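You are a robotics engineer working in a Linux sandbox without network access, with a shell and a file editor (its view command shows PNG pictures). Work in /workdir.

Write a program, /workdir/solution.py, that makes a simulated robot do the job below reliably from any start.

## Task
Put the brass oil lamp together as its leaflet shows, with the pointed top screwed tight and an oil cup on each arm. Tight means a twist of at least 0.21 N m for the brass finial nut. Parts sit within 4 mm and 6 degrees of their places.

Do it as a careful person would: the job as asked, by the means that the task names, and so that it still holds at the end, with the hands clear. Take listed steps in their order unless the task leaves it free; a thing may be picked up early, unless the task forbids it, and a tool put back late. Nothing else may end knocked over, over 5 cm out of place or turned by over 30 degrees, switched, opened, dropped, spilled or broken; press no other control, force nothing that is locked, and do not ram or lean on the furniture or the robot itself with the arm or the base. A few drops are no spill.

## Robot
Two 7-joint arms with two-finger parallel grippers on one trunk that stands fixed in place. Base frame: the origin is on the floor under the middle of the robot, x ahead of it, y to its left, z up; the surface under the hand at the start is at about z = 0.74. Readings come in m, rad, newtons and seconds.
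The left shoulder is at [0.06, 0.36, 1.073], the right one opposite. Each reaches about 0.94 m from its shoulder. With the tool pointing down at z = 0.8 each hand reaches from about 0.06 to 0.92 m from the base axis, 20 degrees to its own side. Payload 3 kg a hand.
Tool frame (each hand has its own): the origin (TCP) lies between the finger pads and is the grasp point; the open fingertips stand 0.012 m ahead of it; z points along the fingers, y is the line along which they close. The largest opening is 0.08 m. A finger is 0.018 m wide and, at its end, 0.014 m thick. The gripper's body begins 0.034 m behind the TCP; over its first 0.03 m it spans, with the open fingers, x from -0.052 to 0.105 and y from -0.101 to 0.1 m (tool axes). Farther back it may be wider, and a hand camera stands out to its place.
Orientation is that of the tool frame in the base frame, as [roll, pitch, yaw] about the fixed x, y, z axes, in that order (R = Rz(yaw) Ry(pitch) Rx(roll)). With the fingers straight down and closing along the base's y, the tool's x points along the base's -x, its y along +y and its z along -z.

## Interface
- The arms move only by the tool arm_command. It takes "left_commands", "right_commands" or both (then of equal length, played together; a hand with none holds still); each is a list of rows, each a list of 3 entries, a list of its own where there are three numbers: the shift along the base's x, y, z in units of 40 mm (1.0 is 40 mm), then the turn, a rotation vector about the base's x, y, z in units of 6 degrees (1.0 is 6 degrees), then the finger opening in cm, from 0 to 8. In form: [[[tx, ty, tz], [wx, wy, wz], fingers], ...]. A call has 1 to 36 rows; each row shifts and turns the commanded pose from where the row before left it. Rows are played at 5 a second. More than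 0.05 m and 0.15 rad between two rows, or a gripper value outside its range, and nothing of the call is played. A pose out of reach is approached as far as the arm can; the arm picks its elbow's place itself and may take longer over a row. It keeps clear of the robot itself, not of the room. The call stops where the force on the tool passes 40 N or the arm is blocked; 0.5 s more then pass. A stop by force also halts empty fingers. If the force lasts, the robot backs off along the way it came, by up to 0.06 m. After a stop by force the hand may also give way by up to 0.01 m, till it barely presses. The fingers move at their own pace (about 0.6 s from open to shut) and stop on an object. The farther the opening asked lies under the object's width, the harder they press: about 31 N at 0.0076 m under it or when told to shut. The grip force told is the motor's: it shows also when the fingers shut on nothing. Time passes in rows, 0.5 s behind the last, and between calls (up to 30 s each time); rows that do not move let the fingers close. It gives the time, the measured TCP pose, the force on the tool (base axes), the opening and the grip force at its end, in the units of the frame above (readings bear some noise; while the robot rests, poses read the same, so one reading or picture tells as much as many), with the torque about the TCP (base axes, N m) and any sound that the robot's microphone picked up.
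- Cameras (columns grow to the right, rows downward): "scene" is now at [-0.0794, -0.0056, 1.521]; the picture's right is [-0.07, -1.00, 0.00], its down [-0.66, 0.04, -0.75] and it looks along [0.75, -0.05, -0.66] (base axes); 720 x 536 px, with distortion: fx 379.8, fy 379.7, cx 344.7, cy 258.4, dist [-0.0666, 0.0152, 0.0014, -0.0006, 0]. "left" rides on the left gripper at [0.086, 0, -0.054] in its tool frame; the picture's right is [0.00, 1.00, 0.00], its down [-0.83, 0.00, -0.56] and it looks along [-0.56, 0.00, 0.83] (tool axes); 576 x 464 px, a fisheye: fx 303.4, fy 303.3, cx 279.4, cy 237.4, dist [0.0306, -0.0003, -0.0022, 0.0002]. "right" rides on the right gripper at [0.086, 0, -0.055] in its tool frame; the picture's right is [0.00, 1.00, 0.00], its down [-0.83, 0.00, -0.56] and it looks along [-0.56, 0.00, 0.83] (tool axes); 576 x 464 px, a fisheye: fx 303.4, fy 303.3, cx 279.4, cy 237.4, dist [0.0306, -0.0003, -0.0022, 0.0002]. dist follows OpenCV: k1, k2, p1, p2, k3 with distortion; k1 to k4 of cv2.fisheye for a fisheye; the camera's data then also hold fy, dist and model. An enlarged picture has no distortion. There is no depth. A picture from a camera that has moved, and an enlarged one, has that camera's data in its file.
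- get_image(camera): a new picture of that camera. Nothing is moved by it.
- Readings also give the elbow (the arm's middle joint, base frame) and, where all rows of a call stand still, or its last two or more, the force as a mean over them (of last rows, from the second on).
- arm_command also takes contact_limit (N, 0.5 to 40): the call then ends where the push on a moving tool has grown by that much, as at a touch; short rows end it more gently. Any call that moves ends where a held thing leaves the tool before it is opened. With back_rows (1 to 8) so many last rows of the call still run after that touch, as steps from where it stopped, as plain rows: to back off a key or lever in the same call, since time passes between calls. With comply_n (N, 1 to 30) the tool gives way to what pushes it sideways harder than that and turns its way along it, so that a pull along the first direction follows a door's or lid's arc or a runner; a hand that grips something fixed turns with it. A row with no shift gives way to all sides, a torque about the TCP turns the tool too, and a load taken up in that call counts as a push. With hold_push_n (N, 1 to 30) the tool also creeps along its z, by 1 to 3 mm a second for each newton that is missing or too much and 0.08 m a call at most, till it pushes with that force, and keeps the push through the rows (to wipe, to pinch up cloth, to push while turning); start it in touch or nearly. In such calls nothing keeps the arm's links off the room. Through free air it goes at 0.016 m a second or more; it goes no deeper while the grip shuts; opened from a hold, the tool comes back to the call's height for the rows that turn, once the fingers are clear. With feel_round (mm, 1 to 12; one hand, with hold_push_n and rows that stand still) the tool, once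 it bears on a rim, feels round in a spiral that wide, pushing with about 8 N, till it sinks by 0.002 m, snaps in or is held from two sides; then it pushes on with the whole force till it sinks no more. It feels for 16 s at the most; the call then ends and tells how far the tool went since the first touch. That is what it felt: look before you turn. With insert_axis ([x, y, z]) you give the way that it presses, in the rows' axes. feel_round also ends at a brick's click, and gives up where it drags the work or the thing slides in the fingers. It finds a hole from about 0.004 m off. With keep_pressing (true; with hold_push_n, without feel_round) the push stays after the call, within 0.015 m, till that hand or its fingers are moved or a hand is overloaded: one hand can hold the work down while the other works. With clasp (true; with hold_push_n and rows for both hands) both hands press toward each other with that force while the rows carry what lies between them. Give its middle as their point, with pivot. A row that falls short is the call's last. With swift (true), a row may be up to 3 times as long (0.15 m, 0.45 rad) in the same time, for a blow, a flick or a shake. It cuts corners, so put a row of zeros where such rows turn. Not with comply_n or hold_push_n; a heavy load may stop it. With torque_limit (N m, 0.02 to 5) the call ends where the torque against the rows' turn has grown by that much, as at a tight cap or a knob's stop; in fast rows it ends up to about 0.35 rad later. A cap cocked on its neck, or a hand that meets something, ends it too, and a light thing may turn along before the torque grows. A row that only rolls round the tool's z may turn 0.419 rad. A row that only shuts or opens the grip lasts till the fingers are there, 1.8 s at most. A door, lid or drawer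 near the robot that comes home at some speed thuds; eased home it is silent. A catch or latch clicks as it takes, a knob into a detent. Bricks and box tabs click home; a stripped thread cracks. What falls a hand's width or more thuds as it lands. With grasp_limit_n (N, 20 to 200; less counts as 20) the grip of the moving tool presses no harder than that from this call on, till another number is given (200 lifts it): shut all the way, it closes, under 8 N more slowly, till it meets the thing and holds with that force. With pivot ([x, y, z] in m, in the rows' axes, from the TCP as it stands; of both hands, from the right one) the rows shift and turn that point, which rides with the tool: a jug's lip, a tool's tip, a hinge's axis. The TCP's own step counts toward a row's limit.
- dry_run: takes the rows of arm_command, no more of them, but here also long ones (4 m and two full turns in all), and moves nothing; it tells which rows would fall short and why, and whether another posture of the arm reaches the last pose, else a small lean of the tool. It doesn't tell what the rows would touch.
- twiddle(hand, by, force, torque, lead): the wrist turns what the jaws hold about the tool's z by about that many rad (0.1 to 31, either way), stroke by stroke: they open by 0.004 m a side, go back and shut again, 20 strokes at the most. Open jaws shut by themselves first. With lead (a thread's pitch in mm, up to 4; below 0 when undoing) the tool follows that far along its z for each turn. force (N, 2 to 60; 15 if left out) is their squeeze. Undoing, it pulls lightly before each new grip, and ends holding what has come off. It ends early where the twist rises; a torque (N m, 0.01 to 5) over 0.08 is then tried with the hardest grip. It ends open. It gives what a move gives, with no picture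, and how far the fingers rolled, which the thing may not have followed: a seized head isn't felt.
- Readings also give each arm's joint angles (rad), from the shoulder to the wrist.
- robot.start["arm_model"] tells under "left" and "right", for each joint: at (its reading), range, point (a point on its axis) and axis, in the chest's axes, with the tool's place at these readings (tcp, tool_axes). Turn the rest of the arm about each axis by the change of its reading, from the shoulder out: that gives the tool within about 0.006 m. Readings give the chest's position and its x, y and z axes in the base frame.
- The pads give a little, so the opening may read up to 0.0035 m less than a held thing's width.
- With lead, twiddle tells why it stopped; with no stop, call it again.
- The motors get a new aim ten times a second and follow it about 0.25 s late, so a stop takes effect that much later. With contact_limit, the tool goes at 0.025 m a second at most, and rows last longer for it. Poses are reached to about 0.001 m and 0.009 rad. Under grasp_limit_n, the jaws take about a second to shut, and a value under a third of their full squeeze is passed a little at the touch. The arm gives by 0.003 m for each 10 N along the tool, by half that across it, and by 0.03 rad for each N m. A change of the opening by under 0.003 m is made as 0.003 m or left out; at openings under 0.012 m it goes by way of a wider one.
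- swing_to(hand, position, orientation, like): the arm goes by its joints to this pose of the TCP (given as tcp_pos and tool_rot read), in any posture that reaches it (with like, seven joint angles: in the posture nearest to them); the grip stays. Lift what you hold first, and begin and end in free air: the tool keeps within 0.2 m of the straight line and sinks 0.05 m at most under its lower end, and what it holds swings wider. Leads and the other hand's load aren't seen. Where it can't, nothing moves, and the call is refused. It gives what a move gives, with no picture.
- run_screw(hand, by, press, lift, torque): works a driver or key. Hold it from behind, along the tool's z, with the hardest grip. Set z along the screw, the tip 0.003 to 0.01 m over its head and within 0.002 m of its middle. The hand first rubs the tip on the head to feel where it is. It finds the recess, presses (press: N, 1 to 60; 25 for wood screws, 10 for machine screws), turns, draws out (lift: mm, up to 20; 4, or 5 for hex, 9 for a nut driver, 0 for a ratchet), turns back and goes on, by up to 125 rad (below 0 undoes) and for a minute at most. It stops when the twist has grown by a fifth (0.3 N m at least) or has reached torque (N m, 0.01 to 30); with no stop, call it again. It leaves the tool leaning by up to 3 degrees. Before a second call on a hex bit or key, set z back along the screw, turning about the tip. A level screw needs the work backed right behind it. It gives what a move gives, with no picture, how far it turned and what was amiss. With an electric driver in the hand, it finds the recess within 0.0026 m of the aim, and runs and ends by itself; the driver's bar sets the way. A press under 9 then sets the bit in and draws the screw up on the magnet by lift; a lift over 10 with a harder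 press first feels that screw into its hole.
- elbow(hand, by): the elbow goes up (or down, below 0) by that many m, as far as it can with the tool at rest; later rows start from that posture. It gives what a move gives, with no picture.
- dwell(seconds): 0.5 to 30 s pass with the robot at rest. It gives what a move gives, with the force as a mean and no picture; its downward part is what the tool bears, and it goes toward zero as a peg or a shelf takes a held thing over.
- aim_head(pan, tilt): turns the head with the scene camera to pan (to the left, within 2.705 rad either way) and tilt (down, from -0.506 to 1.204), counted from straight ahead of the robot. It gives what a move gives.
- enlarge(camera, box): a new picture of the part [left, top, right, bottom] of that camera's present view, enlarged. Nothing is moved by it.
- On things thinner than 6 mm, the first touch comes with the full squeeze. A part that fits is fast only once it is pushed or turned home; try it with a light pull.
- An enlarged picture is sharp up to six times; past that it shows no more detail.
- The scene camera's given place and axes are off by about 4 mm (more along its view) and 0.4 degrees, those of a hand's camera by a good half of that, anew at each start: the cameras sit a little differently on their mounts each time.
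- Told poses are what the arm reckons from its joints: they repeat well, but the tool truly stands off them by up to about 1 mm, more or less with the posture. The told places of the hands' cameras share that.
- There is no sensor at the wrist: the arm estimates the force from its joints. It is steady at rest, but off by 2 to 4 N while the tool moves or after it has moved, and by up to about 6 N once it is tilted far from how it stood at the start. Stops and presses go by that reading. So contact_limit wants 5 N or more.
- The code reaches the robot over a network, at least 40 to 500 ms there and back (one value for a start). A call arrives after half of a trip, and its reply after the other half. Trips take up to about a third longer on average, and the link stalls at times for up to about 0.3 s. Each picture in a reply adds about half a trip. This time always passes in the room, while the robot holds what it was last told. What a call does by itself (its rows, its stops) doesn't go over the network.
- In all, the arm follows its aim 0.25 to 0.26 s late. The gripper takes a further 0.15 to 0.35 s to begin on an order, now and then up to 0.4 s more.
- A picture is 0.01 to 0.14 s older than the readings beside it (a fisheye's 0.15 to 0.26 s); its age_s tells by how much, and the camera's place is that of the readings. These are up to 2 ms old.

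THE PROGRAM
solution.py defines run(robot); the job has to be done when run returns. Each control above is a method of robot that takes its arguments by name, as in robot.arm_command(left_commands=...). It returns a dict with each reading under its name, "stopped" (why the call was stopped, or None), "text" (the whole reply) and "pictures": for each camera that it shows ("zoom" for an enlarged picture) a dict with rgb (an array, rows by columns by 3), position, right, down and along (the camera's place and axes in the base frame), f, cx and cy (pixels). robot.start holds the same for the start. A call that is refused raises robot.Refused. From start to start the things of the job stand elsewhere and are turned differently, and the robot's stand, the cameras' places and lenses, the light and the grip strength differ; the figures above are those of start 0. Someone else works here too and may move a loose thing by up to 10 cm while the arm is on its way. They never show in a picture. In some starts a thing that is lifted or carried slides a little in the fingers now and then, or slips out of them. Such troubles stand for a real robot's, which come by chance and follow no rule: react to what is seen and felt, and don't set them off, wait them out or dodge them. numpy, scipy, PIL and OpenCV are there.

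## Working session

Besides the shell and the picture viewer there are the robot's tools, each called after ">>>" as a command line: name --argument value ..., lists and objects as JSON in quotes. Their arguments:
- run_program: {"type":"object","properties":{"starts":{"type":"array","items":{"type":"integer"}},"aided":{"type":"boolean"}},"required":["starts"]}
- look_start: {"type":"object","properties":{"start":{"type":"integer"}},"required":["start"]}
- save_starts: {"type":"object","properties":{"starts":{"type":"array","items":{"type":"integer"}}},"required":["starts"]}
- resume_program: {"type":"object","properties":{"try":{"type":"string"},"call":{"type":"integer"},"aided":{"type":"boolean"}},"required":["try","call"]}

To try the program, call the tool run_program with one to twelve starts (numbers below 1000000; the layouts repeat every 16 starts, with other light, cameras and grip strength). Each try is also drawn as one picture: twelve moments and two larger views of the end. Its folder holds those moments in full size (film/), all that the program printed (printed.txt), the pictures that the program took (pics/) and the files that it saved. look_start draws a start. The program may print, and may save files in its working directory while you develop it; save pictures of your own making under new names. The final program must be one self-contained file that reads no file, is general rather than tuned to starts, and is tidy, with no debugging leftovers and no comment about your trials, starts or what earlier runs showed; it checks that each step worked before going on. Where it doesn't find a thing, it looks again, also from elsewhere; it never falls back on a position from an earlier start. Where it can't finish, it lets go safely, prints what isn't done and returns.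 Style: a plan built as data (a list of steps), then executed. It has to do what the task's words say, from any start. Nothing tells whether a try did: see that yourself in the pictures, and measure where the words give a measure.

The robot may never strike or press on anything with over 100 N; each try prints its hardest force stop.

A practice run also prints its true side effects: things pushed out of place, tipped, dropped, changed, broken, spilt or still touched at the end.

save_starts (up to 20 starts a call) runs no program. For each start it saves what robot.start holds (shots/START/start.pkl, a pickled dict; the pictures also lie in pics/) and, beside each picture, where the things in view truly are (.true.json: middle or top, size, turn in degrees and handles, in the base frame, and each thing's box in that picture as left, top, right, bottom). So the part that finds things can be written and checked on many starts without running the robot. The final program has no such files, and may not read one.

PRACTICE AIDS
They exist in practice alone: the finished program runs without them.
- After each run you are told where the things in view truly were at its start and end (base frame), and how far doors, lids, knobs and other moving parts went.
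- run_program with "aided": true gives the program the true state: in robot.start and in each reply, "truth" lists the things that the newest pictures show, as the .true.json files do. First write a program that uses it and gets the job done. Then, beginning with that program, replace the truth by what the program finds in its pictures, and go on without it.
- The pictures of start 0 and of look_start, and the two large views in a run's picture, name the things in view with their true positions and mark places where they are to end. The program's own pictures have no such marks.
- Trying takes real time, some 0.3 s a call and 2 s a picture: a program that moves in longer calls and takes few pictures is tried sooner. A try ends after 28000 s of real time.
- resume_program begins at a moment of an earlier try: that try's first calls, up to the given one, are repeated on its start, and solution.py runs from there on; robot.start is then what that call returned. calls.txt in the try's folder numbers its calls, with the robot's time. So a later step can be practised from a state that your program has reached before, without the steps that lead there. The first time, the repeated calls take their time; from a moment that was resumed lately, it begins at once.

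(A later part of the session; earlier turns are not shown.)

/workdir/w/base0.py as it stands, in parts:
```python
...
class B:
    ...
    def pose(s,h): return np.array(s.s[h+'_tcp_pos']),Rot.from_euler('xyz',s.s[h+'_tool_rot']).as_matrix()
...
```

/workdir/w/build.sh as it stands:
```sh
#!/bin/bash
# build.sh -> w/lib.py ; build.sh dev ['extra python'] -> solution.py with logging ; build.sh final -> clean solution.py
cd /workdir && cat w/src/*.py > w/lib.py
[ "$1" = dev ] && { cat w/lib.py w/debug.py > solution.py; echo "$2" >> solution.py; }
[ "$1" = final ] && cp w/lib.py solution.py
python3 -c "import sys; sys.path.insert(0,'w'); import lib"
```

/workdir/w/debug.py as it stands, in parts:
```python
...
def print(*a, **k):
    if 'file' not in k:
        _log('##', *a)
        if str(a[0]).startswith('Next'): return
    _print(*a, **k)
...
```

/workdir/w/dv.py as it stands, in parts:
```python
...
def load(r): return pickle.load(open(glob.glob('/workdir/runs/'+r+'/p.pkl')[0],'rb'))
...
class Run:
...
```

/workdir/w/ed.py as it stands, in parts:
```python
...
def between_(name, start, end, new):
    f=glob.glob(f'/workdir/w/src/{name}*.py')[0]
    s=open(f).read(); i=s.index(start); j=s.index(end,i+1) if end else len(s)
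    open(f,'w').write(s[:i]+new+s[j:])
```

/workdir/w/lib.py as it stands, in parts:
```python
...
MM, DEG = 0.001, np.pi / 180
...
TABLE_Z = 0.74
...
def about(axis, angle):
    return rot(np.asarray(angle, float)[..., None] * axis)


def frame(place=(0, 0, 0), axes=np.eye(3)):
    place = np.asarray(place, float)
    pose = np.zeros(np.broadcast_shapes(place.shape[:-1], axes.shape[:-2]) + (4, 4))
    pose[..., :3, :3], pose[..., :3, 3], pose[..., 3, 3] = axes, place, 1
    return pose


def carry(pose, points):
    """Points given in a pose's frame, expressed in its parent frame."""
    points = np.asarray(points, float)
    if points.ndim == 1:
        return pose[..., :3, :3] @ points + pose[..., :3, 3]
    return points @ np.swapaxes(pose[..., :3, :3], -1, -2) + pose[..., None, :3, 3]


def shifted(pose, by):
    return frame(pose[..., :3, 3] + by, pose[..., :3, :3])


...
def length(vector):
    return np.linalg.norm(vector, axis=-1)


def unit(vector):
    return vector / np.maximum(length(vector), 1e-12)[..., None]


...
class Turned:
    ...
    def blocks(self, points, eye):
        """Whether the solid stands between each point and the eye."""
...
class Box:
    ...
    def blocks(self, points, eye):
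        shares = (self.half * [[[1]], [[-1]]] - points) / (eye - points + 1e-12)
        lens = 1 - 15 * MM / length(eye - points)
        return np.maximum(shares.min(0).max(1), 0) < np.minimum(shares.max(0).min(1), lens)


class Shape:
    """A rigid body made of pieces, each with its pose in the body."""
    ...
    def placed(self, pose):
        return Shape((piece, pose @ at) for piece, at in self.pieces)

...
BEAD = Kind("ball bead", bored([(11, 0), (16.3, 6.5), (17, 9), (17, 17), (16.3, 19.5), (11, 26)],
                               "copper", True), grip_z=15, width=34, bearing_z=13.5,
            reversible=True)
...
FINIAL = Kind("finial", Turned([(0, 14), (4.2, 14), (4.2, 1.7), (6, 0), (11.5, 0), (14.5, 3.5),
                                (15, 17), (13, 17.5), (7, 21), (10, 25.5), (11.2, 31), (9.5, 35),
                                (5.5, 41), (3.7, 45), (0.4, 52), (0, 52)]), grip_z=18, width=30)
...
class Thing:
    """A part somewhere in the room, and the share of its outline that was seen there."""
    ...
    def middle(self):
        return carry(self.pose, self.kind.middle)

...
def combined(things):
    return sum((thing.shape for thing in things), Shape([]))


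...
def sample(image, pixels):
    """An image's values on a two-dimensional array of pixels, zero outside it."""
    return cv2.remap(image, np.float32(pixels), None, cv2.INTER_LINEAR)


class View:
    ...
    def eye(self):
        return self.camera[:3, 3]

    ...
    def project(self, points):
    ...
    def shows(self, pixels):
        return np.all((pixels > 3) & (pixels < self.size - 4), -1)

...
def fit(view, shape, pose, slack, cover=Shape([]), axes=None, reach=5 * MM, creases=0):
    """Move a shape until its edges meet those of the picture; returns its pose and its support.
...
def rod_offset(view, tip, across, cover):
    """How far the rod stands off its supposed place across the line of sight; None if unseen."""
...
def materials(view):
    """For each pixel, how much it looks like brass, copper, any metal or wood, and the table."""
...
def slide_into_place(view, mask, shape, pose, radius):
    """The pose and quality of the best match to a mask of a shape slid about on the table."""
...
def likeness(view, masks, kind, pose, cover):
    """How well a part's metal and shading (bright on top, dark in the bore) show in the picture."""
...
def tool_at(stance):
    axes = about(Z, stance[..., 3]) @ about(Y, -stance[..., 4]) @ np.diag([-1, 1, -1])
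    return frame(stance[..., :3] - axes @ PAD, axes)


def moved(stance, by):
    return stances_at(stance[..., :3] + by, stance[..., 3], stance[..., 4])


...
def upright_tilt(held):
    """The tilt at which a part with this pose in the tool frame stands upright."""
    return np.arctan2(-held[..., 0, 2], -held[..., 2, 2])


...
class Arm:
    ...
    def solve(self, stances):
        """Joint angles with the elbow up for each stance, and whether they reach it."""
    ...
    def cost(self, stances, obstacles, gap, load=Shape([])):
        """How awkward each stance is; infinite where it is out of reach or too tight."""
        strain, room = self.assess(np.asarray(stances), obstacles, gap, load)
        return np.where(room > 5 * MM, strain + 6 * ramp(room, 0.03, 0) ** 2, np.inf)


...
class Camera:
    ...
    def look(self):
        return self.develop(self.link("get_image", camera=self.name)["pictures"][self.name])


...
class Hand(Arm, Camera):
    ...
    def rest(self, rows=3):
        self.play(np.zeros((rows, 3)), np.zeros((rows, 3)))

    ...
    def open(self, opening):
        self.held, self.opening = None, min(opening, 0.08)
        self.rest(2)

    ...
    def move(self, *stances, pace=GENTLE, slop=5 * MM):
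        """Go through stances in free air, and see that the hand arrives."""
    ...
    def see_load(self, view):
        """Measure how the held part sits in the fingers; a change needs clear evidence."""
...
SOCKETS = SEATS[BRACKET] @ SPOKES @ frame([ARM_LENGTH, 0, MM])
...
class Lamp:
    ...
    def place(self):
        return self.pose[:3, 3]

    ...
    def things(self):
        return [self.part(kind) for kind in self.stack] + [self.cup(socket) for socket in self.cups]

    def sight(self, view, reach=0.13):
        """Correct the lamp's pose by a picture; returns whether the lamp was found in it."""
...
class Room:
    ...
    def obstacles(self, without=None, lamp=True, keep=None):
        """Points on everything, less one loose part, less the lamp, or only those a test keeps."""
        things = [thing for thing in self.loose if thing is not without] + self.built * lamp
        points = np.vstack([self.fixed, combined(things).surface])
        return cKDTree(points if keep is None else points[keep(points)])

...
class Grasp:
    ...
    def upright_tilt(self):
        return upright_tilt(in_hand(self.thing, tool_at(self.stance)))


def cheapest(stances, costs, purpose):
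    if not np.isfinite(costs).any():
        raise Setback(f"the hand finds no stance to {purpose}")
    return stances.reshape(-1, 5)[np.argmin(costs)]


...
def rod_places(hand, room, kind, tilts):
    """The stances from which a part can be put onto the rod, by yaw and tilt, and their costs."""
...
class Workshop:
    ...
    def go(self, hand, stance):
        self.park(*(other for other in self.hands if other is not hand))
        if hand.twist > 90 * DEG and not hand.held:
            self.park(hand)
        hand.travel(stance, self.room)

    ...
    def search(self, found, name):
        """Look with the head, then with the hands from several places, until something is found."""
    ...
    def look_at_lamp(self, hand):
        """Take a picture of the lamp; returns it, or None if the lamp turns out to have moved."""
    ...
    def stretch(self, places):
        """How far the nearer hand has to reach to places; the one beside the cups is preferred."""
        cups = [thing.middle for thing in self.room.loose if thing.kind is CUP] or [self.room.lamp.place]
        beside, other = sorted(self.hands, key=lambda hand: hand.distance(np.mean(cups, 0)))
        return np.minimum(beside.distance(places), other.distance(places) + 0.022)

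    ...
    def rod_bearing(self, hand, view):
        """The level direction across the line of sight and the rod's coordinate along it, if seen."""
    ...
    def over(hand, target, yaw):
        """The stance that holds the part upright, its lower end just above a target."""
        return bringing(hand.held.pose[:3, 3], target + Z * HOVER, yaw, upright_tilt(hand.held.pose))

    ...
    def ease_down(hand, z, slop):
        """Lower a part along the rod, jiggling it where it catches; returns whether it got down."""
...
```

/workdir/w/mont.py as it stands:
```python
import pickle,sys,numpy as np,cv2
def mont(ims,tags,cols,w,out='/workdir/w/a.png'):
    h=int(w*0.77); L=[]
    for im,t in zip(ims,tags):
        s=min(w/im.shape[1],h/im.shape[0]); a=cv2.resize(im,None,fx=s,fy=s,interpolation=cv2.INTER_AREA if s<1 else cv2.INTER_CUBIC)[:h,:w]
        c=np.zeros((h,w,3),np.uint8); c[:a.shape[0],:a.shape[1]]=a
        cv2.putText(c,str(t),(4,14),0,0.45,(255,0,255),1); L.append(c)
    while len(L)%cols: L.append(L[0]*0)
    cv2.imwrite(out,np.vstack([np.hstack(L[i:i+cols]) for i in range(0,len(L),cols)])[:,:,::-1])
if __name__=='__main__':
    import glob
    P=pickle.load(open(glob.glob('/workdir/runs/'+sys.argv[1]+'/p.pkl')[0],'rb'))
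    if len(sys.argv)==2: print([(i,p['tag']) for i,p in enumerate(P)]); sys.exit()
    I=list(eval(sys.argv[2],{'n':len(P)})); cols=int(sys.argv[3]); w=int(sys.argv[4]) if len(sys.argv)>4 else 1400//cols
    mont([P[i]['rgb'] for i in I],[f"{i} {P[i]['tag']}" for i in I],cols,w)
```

```bash
cd /workdir; cat w/src/50_hand.py; sed -n 1,148p w/src/40_arm.py
```

```text
# ------------------------------------------------------------------ the robot

BRISK, GENTLE, FEELING, CREEPING = 0.036, 0.012, 0.0045, 0.0025     # metres a row


class Link:
    """The robot's controls and its latest readings."""

    def __init__(self, robot):
        self.robot, self.readings = robot, dict(robot.start)

    def __call__(self, control, **arguments):
        try:
            reply = getattr(self.robot, control)(**arguments)
        except self.robot.Refused as refusal:
            raise Setback(f"{control} was refused: {refusal}") from refusal
        self.readings.update(reply)
        return reply


class Camera:
    """One of the robot's cameras; its colour cast is learnt from the table."""

    def __init__(self, link, name):
        self.link, self.name = link, name
        self.colour = View.of(link.robot.start["pictures"][name]).table_colour()

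    def develop(self, picture):
        view = View.of(picture)
        if self.colour is None:
            self.colour = view.table_colour()
        return view.balance(90 * TABLE_COLOUR if self.colour is None else self.colour)

    def look(self):
        return self.develop(self.link("get_image", camera=self.name)["pictures"][self.name])


class Head(Camera):
    def __init__(self, link):
        super().__init__(link, "scene")
        self.offset = np.zeros(3)       # what makes it agree with the hands' cameras

    def develop(self, picture):
        view = super().develop(picture)
        view.camera = shifted(view.camera, self.offset)
        return view

    def overview(self):
        self.link("aim_head", pan=-0.05, tilt=0.78)
        return self.look()

    def close_up(self, overview, points):
        pixels = np.clip(overview.project(points), 0, overview.size - 1)
        box = [int(bound) for bound in (*pixels.min(0), *pixels.max(0))]
        return self.develop(self.link("enlarge", camera=self.name, box=box)["pictures"]["zoom"])


class Hand(Arm, Camera):
    """An arm with its gripper and camera."""

    def __init__(self, link, side):
        start = link.robot.start
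        Arm.__init__(self, start["arm_model"][side],
                     frame(start["chest position"], rot(rotvec(np.transpose(start["chest axes"])))))
        Camera.__init__(self, link, side)
        self.opening = 0.08
        self.held = None                # the part in the fingers, posed in the tool frame
        self.mount = mount_error(View.of(start["pictures"][side]), self.tool, self.gap)
        self.first_view = self.develop(start["pictures"][side])
        self.berth = np.array([0.36, -0.56 * self.inward, 1.08, -30 * DEG * self.inward, 0])

    def reading(self, name):
        return np.asarray(self.link.readings[f"{self.name}_{name}"])

    @property
    def tool(self):
        return frame(self.reading("tcp_pos"),
                     Rotation.from_euler("xyz", self.reading("tool_rot")).as_matrix())

    @property
    def stance(self):
        return self.stance_of(self.tool)

    @property
    def gap(self):
        return float(self.reading("finger_gap"))

    @property
    def load(self):
        return self.held.shape if self.held else Shape([])

    def develop(self, picture):
        view = super().develop(picture)
        view.camera = shifted(view.camera, self.tool[:3, :3] @ self.mount)
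        view.cover = hand_shape(self.gap).placed(self.tool)
        return view

    def play(self, shifts, turns, **options):
        """Send rows to the arm; returns why it stopped, or None."""
        rows = [[(shift / 0.04).tolist(), (turn / (6 * DEG)).tolist(), float(100 * self.opening)]
                for shift, turn in zip(shifts, turns)]
        stopped = None
        while rows and not stopped:
            stopped = self.link("arm_command", **{f"{self.name}_commands": rows[:36]},
                                **options)["stopped"]
            rows = rows[36:]
            if self.held and (self.gap < 3 * MM or "left the tool" in (stopped or "")):
                lost, self.held = self.held, None
                raise Setback(f"the {lost.kind.name} slipped out of the fingers")
        return stopped

    def rest(self, rows=3):
        self.play(np.zeros((rows, 3)), np.zeros((rows, 3)))

    def shut(self):
        self.opening = 0.0
        self.rest()

    def open(self, opening):
        self.held, self.opening = None, min(opening, 0.08)
        self.rest(2)

    def follow(self, stances, pace, **limits):
        """Go through stances in straight lines; returns why the arm stopped, or None."""
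        path = subdivide(self.unwound(np.array([self.stance, *stances])), pace, min(pace, GENTLE))
        if len(path) > 2 and pace >= GENTLE:
            path = np.vstack([path[0], path[:2].T @ [0.7, 0.3], path[1:-1],
                              path[-2:].T @ [0.3, 0.7], path[-1]])
        poses = tool_at(np.vstack([path, path[-1]]))
        poses[0] = self.tool
        return self.play(np.diff(poses[:, :3, 3], axis=0),
                         rotvec(poses[1:, :3, :3] @ poses[:-1, :3, :3].swapaxes(1, 2)), **limits)

    def short_of(self, stance):
        return length(self.stance[:3] - stance[:3])

    def move(self, *stances, pace=GENTLE, slop=5 * MM):
        """Go through stances in free air, and see that the hand arrives."""
        stopped = self.follow(stances, pace)
        if not stopped and slop / 3 < self.short_of(stances[-1]) < 0.03:
            stopped = self.follow(stances[-1:], FEELING)
        if stopped:
            raise Setback(f"the {self.name} arm was stopped: {stopped}")
        if self.short_of(stances[-1]) > slop:
            raise Setback(f"the {self.name} hand fell short of its place")

    def feel(self, *stances, force=10, pace=FEELING):
        """Move slowly; returns whether the move ended at a touch."""
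        return bool(self.follow(stances, pace, contact_limit=force))

    @property
    def twist(self):
        """How far the upper arm has drifted round from its usual posture."""
        return abs(self.reading("joint angles")[2] - self.solve(self.stance[None])[0][0, 2])

    def untwist(self):
        """Take the usual posture again; the hand needs free air all round for this."""
        if self.twist > 0.15:
            self.link("swing_to", hand=self.name, position=self.reading("tcp_pos").tolist(),
                      orientation=self.reading("tool_rot").tolist(),
                      like=self.solve(self.stance[None])[0][0].tolist())

    def raise_elbow(self):
        """Bring a sagging elbow back up to where the arm's model has it."""
        usual = self.forward(self.solve(self.stance[None])[0])[1][0, 3]
        drift = usual - self.reading("elbow")
        if length(drift) > 0.04 and drift[2] > 4 * MM:
            self.link("elbow", hand=self.name, by=float(drift[2]) + 0.01)

    def routes(self, goal, clear_z):
        """Ways to a stance: straight, or by two stances that are raised and drawn in."""
        start, goal = self.stance, self.unwound(goal)
        ways = [np.array([start, goal])]
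        for top, draw_in in grid([max(start[2], goal[2]), clear_z, clear_z + 0.06],
                                 [0, 0.06, 0.16] + [-0.06] * bool(self.held)):
            for first_z, early, late, last_z in ((top, 0, 0, top), (start[2], 0, 0.4, top),
                                                 (top, 0.4, 0, goal[2]), (start[2], 0, 0, top),
                                                 (start[2], 0.3, 0.55, top)):
                vias = np.array([at_height(start + early * (goal - start), max(first_z, start[2])),
                                 at_height(goal + late * (start - goal), max(last_z, goal[2]))])
                vias = moved(vias, draw_in * unit((self.shoulder - vias[:, :3]) * [1, 1, 0]))
                ways.append(np.vstack([start, vias, goal]))
        return ways

    def travel(self, goal, room):
        """Go to a stance by a short way that keeps clear of everything."""
        obstacles, clear_z = room.obstacles(), room.top + (0.085 if self.held else 0.06)

        def effort(way):
            steps = subdivide(way, 0.02, 0.02)
            by_the_lamp = room.near_lamp(steps) & (steps[:, 2] < clear_z - 0.02)
            hazard = room.brink(steps) @ (steps[:, 2] - TABLE_Z) if self.held else 0
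            return length(np.diff(way[:, :3], axis=0)).sum() + 0.015 * by_the_lamp.sum() + 0.3 * hazard

        best, best_room = None, -0.012
        for way in sorted(self.routes(goal, clear_z), key=effort):
            steps = subdivide(way, 0.02, 0.02)
            strain, space = self.assess(steps, obstacles, max(self.gap, self.opening), self.load)
            along = np.arange(len(steps)) * 4 * MM
            wanted = np.minimum(0.025, np.minimum(space[0] + along, space[-1] + along[::-1]))
            if np.isfinite(strain[2:-1]).all() and np.min(space - wanted) > best_room:
                best, best_room = way, np.min(space - wanted)
                if best_room > -4 * MM:
                    break
        if best is None:
            raise Setback(f"the {self.name} hand has no free way")
        self.raise_elbow()
        self.move(*best[1:], pace=BRISK, slop=0.012)
        self.raise_elbow()

    def see_load(self, view):
        """Measure how the held part sits in the fingers; a change needs clear evidence."""
        kind, pose, tool = self.held.kind, self.tool @ self.held.pose, self.tool
        grip, axis = carry(tool, PAD), pose[:3, 2]
        forward = unit(np.cross(tool[:3, 1], axis))
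        axes = frame(grip, np.c_[forward, np.cross(axis, forward), axis])

        def fitted(lean, slide, spin, slack):
            turn = about(tool[:3, 1], lean * DEG) @ about(axis, spin * DEG)
            guess = shifted(turned(pose, turn, grip), slide * MM * unit(tool[:3, 2] - Z))
            slack = (*slack, 10 * (kind.symmetry > 0))
            return Thing(kind, *fit(view, kind, guess, slack, axes=axes, reach=3 * MM, creases=0.5))

        def merit(thing):
            lean = length(between(axis, thing.pose[:3, 2]))
            slide = length(thing.middle - carry(pose, kind.middle))
            return thing.support - 0.025 * np.sqrt(lean / DEG) - 0.005 * slide / MM

        best = fitted(0, 0, 0, (0.4, 1, 1, 0.13, 0.4))
        for lean, slide, spin in grid([0, -10, 10, -22, 22], [0, 5, 10, -4, 15],
                                      [0, -12, 12] if kind.symmetry else [0]):
            best = max(best, fitted(lean, slide, spin, (4, 1.5, 4, 3, 8)), key=merit)
            if best.support > (0.52 if kind.symmetry else 0.66):
                break
        if best.support < 0.3:
            raise Setback(f"the {kind.name} is not in the fingers as it should be")
        self.held = Thing(kind, inverse(tool) @ best.pose, best.support)

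# ------------------------------------------------------------------ stances and the arm's model
#
# A stance is (x, y, z, yaw, tilt): the point midway between the pads, with the fingers closing
# along a level line. Tilted, they point toward yaw and the camera hangs under the hand.

PAD = Z * 3 * MM


def stances_at(point, yaw, tilt):
    point = np.asarray(point, float)
    return np.stack(np.broadcast_arrays(point[..., 0], point[..., 1], point[..., 2], yaw, tilt), -1)


def tool_at(stance):
    axes = about(Z, stance[..., 3]) @ about(Y, -stance[..., 4]) @ np.diag([-1, 1, -1])
    return frame(stance[..., :3] - axes @ PAD, axes)


def moved(stance, by):
    return stances_at(stance[..., :3] + by, stance[..., 3], stance[..., 4])


def at_height(stance, z):
    return moved(stance, np.asarray(z - stance[..., 2])[..., None] * Z)


def backed_off(stance, distance=0.065):
    return moved(stance, -distance * tool_at(stance)[..., :3, 2])


def bringing(tool_point, target, yaw, tilt):
    """The stances that bring a point of the tool frame to a target."""
    stance = stances_at(target, yaw, tilt)
    return moved(stance, tool_at(stance)[..., :3, :3] @ (PAD - tool_point))


def upright_tilt(held):
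    """The tilt at which a part with this pose in the tool frame stands upright."""
    return np.arctan2(-held[..., 0, 2], -held[..., 2, 2])


def subdivide(path, pace, descent):
    """A path's stances in steps of at most pace, and of at most descent downward."""
    steps = [path[:1]]
    for start, leg in zip(path, np.diff(path, axis=0)):
        count = np.ceil(max(length(leg[:3]) / pace, -leg[2] / descent, length(leg[3:]) / (3.3 * pace)))
        steps.append(start + np.outer(np.arange(1, count + 1) / max(count, 1), leg))
    return np.vstack(steps)


class Arm:
    """The kinematics of one arm, in the base frame."""

    LINK_RADII = np.array([0.05, 0.05, 0.05, 0.06, 0.055, 0.06, 0.06, 0.07, 0.08])

    def __init__(self, model, chest):
        self.home, self.limits = np.array(model["at"]), np.array(model["range"])
        self.points, self.axes = carry(chest, model["point"]), model["axis"] @ chest[:3, :3].T
        self.home_tool = chest @ frame(model["tcp"], rot(rotvec(np.transpose(model["tool_axes"]))))
        self.shoulder, elbow, wrist = self.points[[1, 3, 5]]
        self.span = length(elbow - self.shoulder) + length(wrist - elbow)
        self.stretched = self.home[3] - length(between(elbow - self.shoulder, wrist - elbow))
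        self.inward = -np.sign(self.shoulder[1])
        self.mid_yaw = (np.arctan2(-self.home_tool[0, 1], self.home_tool[1, 1]) - self.bearing(self.home_tool[:3, 3])
                        + self.axes[6, 2] * (self.limits[6].mean() - self.home[6]))

    def bearing(self, point):
        return np.arctan2(point[..., 1] - self.shoulder[1], point[..., 0] - self.shoulder[0])

    def distance(self, point):
        return length(point[..., :2] - self.shoulder[:2])

    def unwound(self, stance):
        """The same stance, with its yaw counted as the wrist has to turn for it."""
        middle = self.bearing(stance) + self.mid_yaw
        return stances_at(stance, middle + wrap(stance[..., 3] - middle), stance[..., 4])

    def stance_of(self, tool):
        return self.unwound(stances_at(carry(tool, PAD), np.arctan2(-tool[0, 1], tool[1, 1]),
                                       np.arctan2(-tool[2, 0], -tool[2, 2])))

    def forward(self, joints):
        """The tool's poses, and the points and axes of the joints, for rows of joint angles."""
        pose, points, axes = frame(np.zeros((len(joints), 3))), [], []
        for point, axis, angle in zip(self.points, self.axes, (joints - self.home).T):
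            points.append(carry(pose, point))
            axes.append(pose[:, :3, :3] @ axis)
            turn = about(axis, angle)
            pose = pose @ frame(point - turn @ point, turn)
        return pose @ self.home_tool, np.stack(points, 1), np.stack(axes, 1)

    def solve(self, stances):
        """Joint angles with the elbow up for each stance, and whether they reach it."""
        start, stances = self.stance_of(self.home_tool), self.unwound(stances)
        joints = np.tile(self.home, (len(stances), 1))
        for turn in range(1, 29):
            if turn <= 12:
                goal = tool_at(start + (stances - start) * turn / 12)
            tool, points, axes = self.forward(joints)
            error = np.c_[goal[:, :3, 3] - tool[:, :3, 3],
                          0.15 * np.cross(tool[:, :3, :3], goal[:, :3, :3], axis=1).sum(2)]
            slopes = np.dstack([np.cross(axes, tool[:, None, :3, 3] - points), 0.3 * axes])
            wish = -joints * [0, 0, 0.4, 0, 0, 0, 0] * (turn < 20)
            rest = error - np.einsum("njk,nj->nk", slopes, wish)
            step = wish + (slopes @ np.linalg.solve(slopes.swapaxes(1, 2) @ slopes + 3e-4 * np.eye(6),
                                                    rest[..., None]))[..., 0]
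            step /= np.maximum(1, np.abs(step).max(1, keepdims=True) / 0.4)
            joints = np.clip(joints + step, *self.limits.T)
            joints[:, 3] = np.maximum(joints[:, 3], self.stretched + 0.08)
        return joints, length(error) < 0.7 * MM

    def posture(self, stances):
        """How strained the arm is at each stance (infinite out of reach), and its links' spheres."""
        joints, reached = self.solve(stances)
        tool, points, axes = self.forward(joints)
        elbow, wrist = points[:, 3], points[:, 5]
        leeway = np.abs(joints[..., None] - self.limits).min(2)
        strain = (2 * np.sum(ramp(leeway, 0.4, 0) ** 2, 1) + ramp(np.abs(joints[:, 4]), 0.3, 1.5)
                  + 3 * ramp(length(wrist - self.shoulder), self.span - 0.04, self.span) ** 2
                  + 0.3 * (joints[:, 6] - self.limits[6].mean() / 2) ** 2)
        spheres = ([carry(tool, Z * z) for z in (-0.14, -0.2, -0.26)]
                   + [wrist, wrist + 0.075 * self.inward * axes[:, 5]]
                   + [wrist + (elbow - wrist) * share for share in (0.2, 0.45, 0.7, 1)])
        return np.where(reached & (leeway.min(1) > 0.04), strain, np.inf), np.stack(spheres, 1)

    def assess(self, stances, obstacles, gap, load=Shape([])):
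        """For stances in any array shape: the strain, and the room left round arm, hand and load."""
        flat, hand = stances.reshape(-1, 5), hand_shape(gap)
        strain, spheres = self.posture(flat)
        tools, carried = tool_at(flat), load.surface
        room = np.minimum(obstacles.query(spheres)[0], spheres[..., 2] - TABLE_Z) - self.LINK_RADII
        room = np.minimum(room.min(1) - 0.01, 0.04)
        for index in np.flatnonzero(np.isfinite(strain) & (room > 0)):
            near = obstacles.data[obstacles.query_ball_point(carry(tools[index], Z * -0.06), 0.15)]
            room[index] = hand.distance(carry(inverse(tools[index]), near)).min(initial=room[index])
            beside_load = obstacles.query(carry(tools[index], carried), distance_upper_bound=0.04)[0]
            room[index] = beside_load.min(initial=room[index])
        heights = carry(tools, hand.surface)[..., 2] - TABLE_Z
        needed = np.where(hand.surface[:, 2] > -0.03, 1.5 * MM, 5 * MM)
        strain[np.any(heights < needed, 1)] = np.inf
        return strain.reshape(stances.shape[:-1]), room.reshape(stances.shape[:-1])

    def cost(self, stances, obstacles, gap, load=Shape([])):
        """How awkward each stance is; infinite where it is out of reach or too tight."""
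        strain, room = self.assess(np.asarray(stances), obstacles, gap, load)
        return np.where(room > 5 * MM, strain + 6 * ramp(room, 0.03, 0) ** 2, np.inf)
```

```bash
cd /workdir; cat > w/t2.py <<'E'
from dv import *
import re
np.set_printoptions(precision=1,suppress=True)
for d in sorted(glob.glob('/workdir/runs/%s_*'%sys.argv[1])):
    n=os.path.basename(d); P=load(n); L=open(d+'/log.txt').read().split('\n'); out=[]
    for i,l in enumerate(L):
        if ' PICK ' in l: k=re.search(r'PICK (.*) (left|right)',l).group(1)
        if ' shut ' in l and 'k' in dir() and k in sys.argv[2]:
            m=[x for x in L[i-3:i] if ' move ' in x or 'TOUCH' in x][-1]; pi=int(re.search(r' p(\d+)',l).group(1))
            x,y,z,yaw,t=map(float,re.search(r'\((\S+) (\S+) (\S+) y(\S+) t(\S+)\)',m).groups())
            T=min([t for t in map(true_thing,P[pi]['state']['truth']) if t and t.kind.name==k],key=lambda t:length(t.middle[:2]-[x,y]))
            e=(np.array([x,y,z])-T.pose[:3,3])@about(Z,yaw*DEG)*1000
            ld=[x for x in L[i:i+4] if ' load ' in x]
            out.append('%s e%s t%.0f gap %s %s'%(k[:4],e,t,l.split()[4],re.search(r'padin.*uptilt \S+',ld[0]).group(0) if ld else 'FAIL')); del k
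    print(n[4:],' | '.join(out))
E
cd w; python3 t2.py 024 'bell collar'; cat debug.py
```

```text
start10 bell e[ 4.1 -1.3 27.1] t32 gap 0.0248 padin [ 2.1 -1.4 28.4] uptilt 33.7
start104 bell e[ 0.4  1.2 26.3] t32 gap 0.0245 padin [ 1.6 -0.1 28.3] uptilt 33.7
start105 bell e[ 2.4  0.2 27.2] t32 gap 0.0251 padin [ 1.  -0.5 27. ] uptilt 34.2
start107 bell e[ 1.4 -0.1 27.1] t32 gap 0.0248 padin [ 1.8  1.6 29.2] uptilt 33.7
start110 bell e[ 1.9  1.1 27.2] t32 gap 0.0247 padin [ 1.8 -1.2 28.3] uptilt 33.7
start13 bell e[ 3.   1.  27.4] t32 gap 0.025 padin [ 2.3  2.3 28.1] uptilt 32.2
start15 bell e[ 1.4 -0.2 26.5] t32 gap 0.0264 padin [ 0.   0.1 28. ] uptilt 34.2
start3 bell e[ 1.6  0.4 26.2] t32 gap 0.0248 padin [ 1.7 -1.8 27.3] uptilt 33.2
start4 bell e[ 3.3 -0.6 27.2] t36 gap 0.0 FAIL | bell e[ 2.8 -0.1 26.7] t36 gap 0.0249 padin [ 2.6 -3.  26.4] uptilt 35.7
start5 bell e[ 1.3  0.2 27.8] t32 gap 0.0 FAIL | bell e[ 0.5  0.7 26.4] t32 gap 0.0246 padin [ 0.2 -0.2 28.6] uptilt 33.6


# ======== DEV ONLY
import pickle, time, traceback, functools
np.set_printoptions(suppress=True, precision=3, linewidth=200)
_G = dict(link=None, pics=[], log=open('log.txt', 'w'), shop=None, truth=[])
_NAMES = {'foot': FOOT, 'collar': COLLAR, 'dish': DISH, 'vase': VASE, 'bead': BEAD, 'bracket': BRACKET, 'reel': REEL, 'finial': FINIAL, 'oil cup': CUP}
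def _log(*a):
    print('%6.1f c%d p%d' % (_G['link'].readings['time_s'] if _G['link'] else 0, _G.get('n', 0), len(_G['pics']) - 1), *a, file=_G['log'], flush=True)
def _st(s): return '(%.4f %.4f %.4f y%.0f t%.1f)' % (*s[:3], s[3] / DEG, s[4] / DEG)
def _err(kind, pose):
    T = [t for t in _G['truth'] if any(k in t['name'] and v is kind for k, v in _NAMES.items())]
    m = carry(pose, Z * .119 if kind is FOOT else Z * .015 if kind is CUP else kind.middle)
    if not T: return ''
    t = min(T, key=lambda t: length(t['centre'] - m)); return 'ERR %s tt %s' % (((m - t['centre']) / MM).round(1), t['tilt'])
def _wrap(cls, name, after):
    f = getattr(cls, name)
    def g(*a, **k):
        try: r = f(*a, **k)
        except Setback as e:
            if not getattr(e, 'seen', 0): e.seen = 1; _log('SETBACK in', name, e)
            raise
        after(r, *a, **k); return r
    setattr(cls, name, g)
def _call(r, link, control, **k):
    _G['link'] = link; _G['n'] = _G.get('n', 0) + 1
    if control in ('get_image', 'enlarge'):
        p = dict(r['pictures']['zoom' if control == 'enlarge' else k['camera']]); p['cam'] = k['camera']; _G['truth'] = r.get('truth', [])
        p['tag'] = '/'.join([f.name for f in traceback.extract_stack() if f.name not in ('g', '_call', 'look', '__call__', '<lambda>')][-2:])
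        p['state'] = {a: b for a, b in link.readings.items() if a not in ('pictures', 'arm_model')}
        s = _G['shop']; L = s.room.lamp
        p['lamp'] = L and (L.pose, [x.name for x in L.stack], set(L.cups), L.finial_rise, L.tight); p['loose'] = [(t.kind.name, t.pose, t.support) for t in s.room.loose]
        p['held'] = {h.name: h.held and (h.held.kind.name, h.held.pose) for h in s.hands}; p['room'] = (s.room.spots, s.room.fixed); p['offset'] = s.head.offset.copy(); p['call'] = _G['n']
        _G['pics'].append(p)
    if r['stopped'] and 'as much as was asked' not in r['stopped']: _log('   stopped:', r['stopped'][:150])
    if control in ('elbow', 'swing_to'): _log('  ', control.upper(), k['hand'], k.get('by', ''), np.round(link.readings[k['hand'] + '_joint angles'], 1))
    for l in r['text'].split('\n'):
        if 'heard' in l or 'out of reach' in l or (control == 'twiddle' and not l.startswith(('left', 'right', 'chest', 'head', 'time'))): _log('   TXT', l[:250])
_wrap(Link, '__call__', _call)
def _mv(r, h, s, pace, **k):
    _log('  TOUCH' if r else '  move', h.name[0], _st(h.stance), 'off', ((h.stance - s[-1])[:3] / MM).round(1), 'F', h.reading('contact_force'), 'gap', h.gap, *(['q', h.reading('joint angles').round(1)] if pace == BRISK else []))
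_wrap(Hand, 'follow', _mv)
_wrap(Hand, 'shut', lambda r, h: _log('  shut', h.gap, h.reading('grip_force'), h.reading('contact_force')))
_wrap(Hand, 'see_load', lambda r, h, v: _log('  load', h.held.kind.name, 'sup %.2f' % h.held.support, 'padin', (carry(inverse(h.held.pose), PAD) / MM).round(1), 'uptilt %.1f' % (upright_tilt(h.held.pose) / DEG), _err(h.held.kind, h.tool @ h.held.pose)))
_wrap(Lamp, 'sight', lambda r, L, v, **k: _log('  sight', r, L.place.round(4), 'yaw %.1f' % (np.arctan2(L.pose[1, 0], L.pose[0, 0]) / DEG), 'sup %.2f' % fit(v, combined(L.things).placed(inverse(L.pose)), L.pose, (1, 1, 0, 0, 0, 0))[1], _err(FOOT, L.pose)))
_wrap(Lamp, 'evidence', lambda r, L, v, t: _log('  evidence', t.kind.name, '%.2f' % r, _err(t.kind, t.pose)))
_wrap(Room, 'update', lambda r, *a: _log('  found', '; '.join('%s%s %s %.2f' % (t.kind.name, '' if t.upright else '(z%.1f az%.0f)' % (t.pose[2, 2], np.arctan2(t.pose[1, 2], t.pose[0, 2]) / DEG), t.middle[:2], t.support) for t in r)))
_wrap(Room, 'misfit', lambda r, *a: _log('  misfit', r))
for _n in ('twist_held', 'better_stands'): _wrap(Workshop, _n, lambda r, *a, _n=_n: _log(' ', _n, str(r).replace('\n', '')))
_wrap(Workshop, 'line_up_on_rod', lambda r, s, h, n: _log('  lined up', r, s.room.lamp.place.round(4), _err(FOOT, s.room.lamp.pose)))
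def _before(cls, name, txt):
    f = getattr(cls, name)
    def g(*a, **k):
        _log(name.upper(), txt(*a, **k)); return f(*a, **k)
    setattr(cls, name, g)
_before(Workshop, 'pick', lambda s, g, *a: '%s %s %s cost %.1f' % (g.thing.kind.name, g.hand.name, _st(g.stance), g.cost))
for _n in ('survey', 'set_down', 'draw_nearer', 'stand_back', 'slide_down', 'draw_lamp'): _before(Workshop, _n, lambda *a: '')
_rb = rod_offset
def rod_offset(*a):
    r = _rb(*a); _log('  bearing', r and '%.1f' % (r / MM)); return r
_init = Workshop.__init__
def _init2(s, robot):
    _G['shop'] = s
    if RESUME:
        real = robot.start; first = pickle.load(open('/workdir/runs/%s/start.pkl' % RESUME[0], 'rb'))
        class R:
            start = first
            def __getattr__(_, n): return getattr(robot, n)
        _init(s, R()); s.link.readings.update(real)
        p = pickle.load(open('/workdir/runs/%s/p.pkl' % RESUME[0], 'rb'))[RESUME[1]]; K = {k.name: k for k in KINDS}
        L = s.room.lamp = Lamp(p['lamp'][0]); L.stack = [K[n] for n in p['lamp'][1]]; L.cups, L.finial_rise, L.tight = p['lamp'][2:]
        s.room.loose = [Thing(K[n], a, b) for n, a, b in p['loose']]; s.room.spots, s.room.fixed = p['room']; s.head.offset = p['offset']
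    else:
        _init(s, robot); pickle.dump(dict(robot.start), open('start.pkl', 'wb'))
    _G['link'] = s.link; [setattr(h, 'opening', h.gap) for h in s.hands if RESUME]; _log('mount', [(h.mount / MM).round(1) for h in s.hands])
Workshop.__init__ = _init2
_print = print
def print(*a, **k):
    if 'file' not in k:
        _log('##', *a)
        if str(a[0]).startswith('Next'): return
    _print(*a, **k)
_run = run
def run(robot):
    t0 = time.time()
    try: _run(robot)
    except Exception: print(traceback.format_exc()[-900:])
    finally:
        pickle.dump(_G['pics'], open('p.pkl', 'wb')); _log('real', time.time() - t0, 'cpu', time.process_time())
RESUME = None
```

```bash
cd /workdir/w; cat ed.py; cat > e1.py <<'E'
from ed import *
between_('80','    def rod_bearing','    @staticmethod\n    def over','''    def rod_bearing(self, hand, view):
        """The level direction across the line of sight, as long as the sighting is trusted, and
        the rod's coordinate along it; None if neither rod nor lamp is seen in its place."""
        lamp = self.room.lamp
        hand.see_load(view)
        across = unit(np.cross(Z, lamp.tip - view.eye))
        offset = rod_offset(view, lamp.tip, across, hand.load.placed(hand.tool) + combined(lamp.things[1:]))
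        if offset is not None:
            return np.r_[across, across @ lamp.tip + offset]
        return 0.3 * np.r_[across, across @ lamp.tip] if lamp.sight(view, reach=0.01) else None

    def line_up_on_rod(self, hand, nudge):
        """Bring the held part's bore over the rod's tip; returns False if the lamp has moved."""
        room, lamp, kind = self.room, self.room.lamp, hand.held.kind
        stances, costs = rod_places(hand, room, kind, upright_tilt(hand.held.pose)[None])
        if kind.symmetry:
            # The bracket is turned so that even its farthest socket is well within reach.
            turns = (tool_at(stances) @ hand.held.pose)[..., :3, :3]
            sockets = carry(frame(lamp.place, turns), SOCKETS[:, :3, 3])
            costs = costs + 300 * self.stretch(sockets).max(-1)
        above = cheapest(stances, costs, f"put the {kind.name} on the rod")

        # The rod is sighted from both sides and from in front, which gives its distance too.
        asides = moved(above, np.array([[-0.03, 0.07, 0.012], [-0.03, -0.07, 0.012]]) @ about(Z, above[3]).T)
        asides = asides[np.isfinite(hand.cost(asides, room.obstacles(), hand.gap, hand.load))]
        bearings = []
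        for stance in [*sorted(asides, key=hand.short_of), self.over(hand, lamp.tip, above[3])]:
            self.go(hand, stance)
            hand.rest(1)
            view = self.look_at_lamp(hand, 6 * MM if bearings else 12 * MM)
            bearings.append(view and self.rod_bearing(hand, view))
            if bearings[-1] is None:
                return False
        across, coordinates = np.array(bearings)[:, :3], np.array(bearings)[:, 3]
        shift = np.linalg.solve(across.T @ across + 0.01 * np.eye(3),
                                across.T @ (coordinates - across @ lamp.tip))
        lamp.pose = shifted(lamp.pose, shift)
        hand.move(self.over(hand, lamp.tip + about(Z, above[3]) @ nudge, above[3]))
        return True

''')
E
```

```text
import glob
def sub(name, old, new, count=1):
    f=glob.glob(f'/workdir/w/src/{name}*.py')[0] if name[0].isdigit() else name
    s=open(f).read()
    assert s.count(old)>=1, ('missing', old[:60])
    assert count==0 or s.count(old)==count, ('count', s.count(old), old[:60])
    open(f,'w').write(s.replace(old,new))
def between_(name, start, end, new):
    f=glob.glob(f'/workdir/w/src/{name}*.py')[0]
    s=open(f).read(); i=s.index(start); j=s.index(end,i+1) if end else len(s)
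    open(f,'w').write(s[:i]+new+s[j:])
```

```bash
cd /workdir/w; python3 - <<'E'
s=open('e1.py').read()
old=s[s.index("        asides = asides[np.isfinite"):s.index("        across, coordinates = np.array")]
new='''        asides = asides[np.isfinite(hand.cost(asides, room.obstacles(), hand.gap, hand.load))]
        first, *others = *sorted(asides, key=hand.short_of), above
        self.go(hand, first)
        hand.rest(1)
        view = self.look_at_lamp(hand)
        if view is None:
            return False
        bearings = [self.rod_bearing(hand, view)]
        for stance in [*others[:-1], self.over(hand, lamp.tip, above[3])]:
            hand.move(stance)
            hand.rest(1)
            bearings.append(self.rod_bearing(hand, hand.look()))
        if any(bearing is None for bearing in bearings):
            return False
'''
open('e1.py','w').write(s.replace(old,new)+'''
sub('80',"""            entered = on_tip - hand.stance[2] > (2.7 * MM if kind is FINIAL else 7 * MM)
            if entered and self.ease_down(hand, lowest, 4.5 * MM):""","""            if on_tip - hand.stance[2] > 2.3 * MM and self.ease_down(hand, lowest, 4.3 * MM):""")
sub('80',"NUDGES = np.array([[0, 0, 0], [0, 0, 0], [2, 0, 0], [-2, 0, 0], [0, 2, 0], [0, -2, 0]]) * MM","NUDGES = np.array([0 * X, 0 * X, -X, X, Y, -Y]) * 2.5 * MM")
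''')
E
python3 e1.py; ./build.sh; grep -c . lib.py; grep -h -E 'TOUCH|Next: put the finial|Next: screw' ../runs/024_*/log.txt | grep -A1 'put the finial' | grep TOUCH | cut -c1-140;  for r in ../runs/024_*; do sed -n '/Next: put the finial/,/Next: screw/p' $r/log.txt | grep -A1 'lined up' | tail -1 | cut -c1-140; done
```

```text
1608
 383.9 c153 p37   TOUCH l (0.6764 0.1620 0.7554 y-150 t-2.8) off [-0.8 -0.4  0.4] F [1.  0.6 1. ] gap 0.0276
 522.3 c197 p46   TOUCH r (0.7331 0.0686 0.9919 y45 t7.7) off [-0.5  1.1  1.4] F [0.  1.5 0. ] gap 0.0288
 498.0 c191 p42   TOUCH r (0.7449 -0.0783 0.9914 y60 t8.5) off [0.8 0.6 0.7] F [4.9 2.6 0.1] gap 0.0274
 473.8 c186 p41   TOUCH r (0.7437 -0.0917 0.9911 y45 t16.5) off [-0.7  0.6  1.3] F [-1.1  1.8 -0.6] gap 0.0292
 467.1 c196 p47   TOUCH l (0.6629 -0.0051 0.9916 y-75 t9.3) off [-0.1 -0.9  2.4] F [-0.9  0.6  1.1] gap 0.0275
 479.6 c190 p45   TOUCH r (0.7037 -0.0510 0.9912 y60 t8.1) off [ 0.2 -0.5  1.8] F [ 0.7 -0.2  1.1] gap 0.0293
 522.3 c197 p46   TOUCH r (0.7331 0.0686 0.9919 y45 t7.7) off [-0.5  1.1  1.4] F [0.  1.5 0. ] gap 0.0288
 427.3 c180 p42   move l (0.6844 -0.0192 0.9924 y-30 t8.1) off [1.  0.3 0.9] F [0.6 0.1 3.5] gap 0.0275
 498.0 c191 p42   TOUCH r (0.7449 -0.0783 0.9914 y60 t8.5) off [0.8 0.6 0.7] F [4.9 2.6 0.1] gap 0.0274
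 473.8 c186 p41   TOUCH r (0.7437 -0.0917 0.9911 y45 t16.5) off [-0.7  0.6  1.3] F [-1.1  1.8 -0.6] gap 0.0292
 467.1 c196 p47   TOUCH l (0.6629 -0.0051 0.9916 y-75 t9.3) off [-0.1 -0.9  2.4] F [-0.9  0.6  1.1] gap 0.0275
 460.9 c196 p48   move l (0.7398 -0.1012 0.9916 y-30 t16.6) off [ 0.4 -0.3  1.4] F [-0.4 -2.   2.8] gap 0.0277
```

```bash
cd /workdir; for f in runs/*/log.txt; do awk -v f=$(echo $f | cut -d/ -f2) '/ shut /{t=$1} /PICK/{k=$5" "$6} /  move |TOUCH/{m=$6" "$7" "$8} /left the tool/{printf "%s %s dt=%.1f last %s %s %s %s\n", f,k,$1-t,m,$7,$8,$9}' $f; done | sort -u | cut -c1-120; ls runs | grep -c .; grep -l 'Next: put oil cup 1' runs/*/log.txt | wc -l
```

```text
014_start0  dt=0.0 last (0.7363 -0.0915 0.9537 stopped in row
014_start0  dt=113.7 last (0.7363 -0.0915 0.9537 row 5 (left
014_start0  dt=113.7 last (0.7363 -0.0915 0.9537 the left arm
015_start12 oil cup dt=1.9 last (0.5415 -0.2637 0.7629 row 8 (right
015_start12 oil cup dt=4.8 last (0.5587 -0.1884 0.8259 row 6 (right
017_start1 bell collar dt=2.1 last (0.6564 0.2460 0.7667 row 8 (right
017_start104 reel stem dt=10.9 last (0.7313 -0.2499 0.8031 row 30 (right
017_start104 reel stem dt=4.8 last (0.5510 -0.0241 0.8155 row 4 (right
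017_start12 ball bead dt=4.3 last (0.8925 0.2744 0.8023 row 4 (left
021_start1  dt=-833.3 last (0.7222 -0.0632 1.0188 stopped in row
021_start1  dt=19.8 last (0.7175 -0.0649 1.0181 row 1 (right
024_start10 ball bead dt=5.4 last (0.8861 0.1858 0.8037 row 5 (left
024_start4 bell collar dt=44.3 last (0.7329 0.0532 0.7672 row 3 (left
48
16
```

```bash
cd /workdir/w; cat > t1.py <<'E'
from dv import *
R=Run('024_start10')
def lk(view,kind,pose):
    skin=kind.body.skin
    points, normals = carry(pose, skin[:, :3]), skin[:, 3:] @ pose[:3, :3].T
    facing = np.maximum(np.sum(normals * unit(view.eye - points), 1), 0)
    seen = (facing > 0) & view.shows(view.project(points))
    seen[seen] = ~(kind.placed(pose) + view.cover).blocks((points + 0.3 * MM * normals)[seen],view.eye)
    in_bore = (length(skin[:, :2]) < 5 * MM) & (np.sum(skin[:, :2] * skin[:, 3:5], 1) < 0)
    shade = np.where(in_bore, 0, 0.55 + 0.45 * normals[:, 2] ** 3)[seen]
    g=sample(view.rgb, view.project(points[seen])[None])[0, :, :2].mean(1)
    out=[]
    for w in (facing[seen],(facing*(1+8*in_bore))[seen]):
        sc = np.cov(shade, g, aweights=w); out.append(sc[0,1]/np.sqrt(sc[0,0]*sc[1,1]))
    return np.round(out,2), in_bore[seen].sum()
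for i in (46,92,44,49):
    v=R.view(i); m=materials(v)
    t=[t for t in R.P[i]['state']['truth'] if 'bead' in t['name']][0]; print(i,t['centre'],t['tilt'],t['yaw'])
    spot=[*t['centre'][:2],TABLE_Z]
    res=[]
    for rest in BEAD.rests:
        for yaw in range(0,360,24) if rest[2,2]<.99 else [0]:
            pose=frame(spot,about(Z,yaw*DEG))@rest
            p,q=slide_into_place(v,m['copper'],BEAD,pose,.02)
            g=Thing(BEAD,p)
            p2,s=fit(v,BEAD,p,(6,6,1,6,6,12),Shape([]),frame(g.middle),3*MM,creases=.5)
            l=likeness(v,m,BEAD,p2,Shape([]))
            res.append((s*l,round(np.degrees(np.arccos(p2[2,2]))),round(np.degrees(np.arctan2(p2[1,2],p2[0,2]))),round(float(q),2),round(float(s),2),round(float(l),2),lk(v,BEAD,p2)))
    res.sort(key=lambda r:-r[0])
    for r in res[:7]: print('  ',round(r[0],2),*r[1:])
E
python3 t1.py
```

```text
46 [0.922, 0.241, 0.755] 59 0.0
   0.53 57 -105 0.79 0.59 0.89 (array([0.66, 0.39]), np.int64(12))
   0.51 50 -92 0.84 0.55 0.93 (array([0.72, 0.53]), np.int64(5))
   0.47 50 -82 0.88 0.5 0.95 (array([0.81, 0.81]), np.int64(0))
   0.44 87 52 0.83 0.53 0.82 (array([0.55, 0.43]), np.int64(20))
   0.43 88 -100 0.93 0.46 0.93 (array([0.73, 0.73]), np.int64(0))
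   0.42 93 -124 0.81 0.5 0.83 (array([0.56, 0.4 ]), np.int64(16))
   0.4 50 -50 0.82 0.44 0.92 (array([0.74, 0.7 ]), np.int64(7))
92 [0.835, 0.253, 0.755] 59 1.0
   0.49 49 -90 0.85 0.52 0.94 (array([0.75, 0.63]), np.int64(4))
   0.47 53 -107 0.8 0.55 0.86 (array([0.61, 0.36]), np.int64(17))
   0.46 51 -81 0.87 0.48 0.95 (array([0.81, 0.81]), np.int64(0))
   0.43 50 -57 0.81 0.47 0.92 (array([0.8, 0.8]), np.int64(0))
   0.41 87 -107 0.9 0.45 0.91 (array([0.69, 0.69]), np.int64(0))
   0.41 91 -118 0.79 0.48 0.85 (array([0.58, 0.36]), np.int64(10))
   0.41 91 69 0.81 0.46 0.88 (array([0.64, 0.45]), np.int64(4))
44 [0.922, 0.241, 0.755] 59 0.0
   0.67 52 -93 0.86 0.74 0.91 (array([0.69, 0.64]), np.int64(35))
   0.66 89 -71 0.86 0.7 0.95 (array([0.75, 0.75]), np.int64(0))
   0.65 51 -72 0.89 0.73 0.89 (array([0.62, 0.49]), np.int64(17))
   0.64 91 89 0.82 0.74 0.87 (array([0.59, 0.22]), np.int64(9))
   0.64 89 -97 0.9 0.76 0.84 (array([0.53, 0.14]), np.int64(15))
   0.63 50 -111 0.83 0.7 0.89 (array([0.66, 0.65]), np.int64(59))
   0.62 89 75 0.87 0.76 0.82 (array([0.49, 0.17]), np.int64(23))
49 [0.922, 0.241, 0.755] 59 0.0
   0.68 52 -92 0.86 0.75 0.9 (array([0.68, 0.62]), np.int64(34))
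   0.67 89 -70 0.86 0.7 0.95 (array([0.75, 0.75]), np.int64(0))
   0.66 91 89 0.81 0.75 0.88 (array([0.59, 0.21]), np.int64(9))
   0.65 90 -97 0.9 0.78 0.84 (array([0.53, 0.13]), np.int64(15))
   0.65 51 -72 0.89 0.74 0.89 (array([0.62, 0.47]), np.int64(17))
   0.64 89 76 0.87 0.78 0.82 (array([0.5 , 0.16]), np.int64(21))
   0.63 90 -46 0.91 0.74 0.86 (array([0.58, 0.56]), np.int64(25))
```

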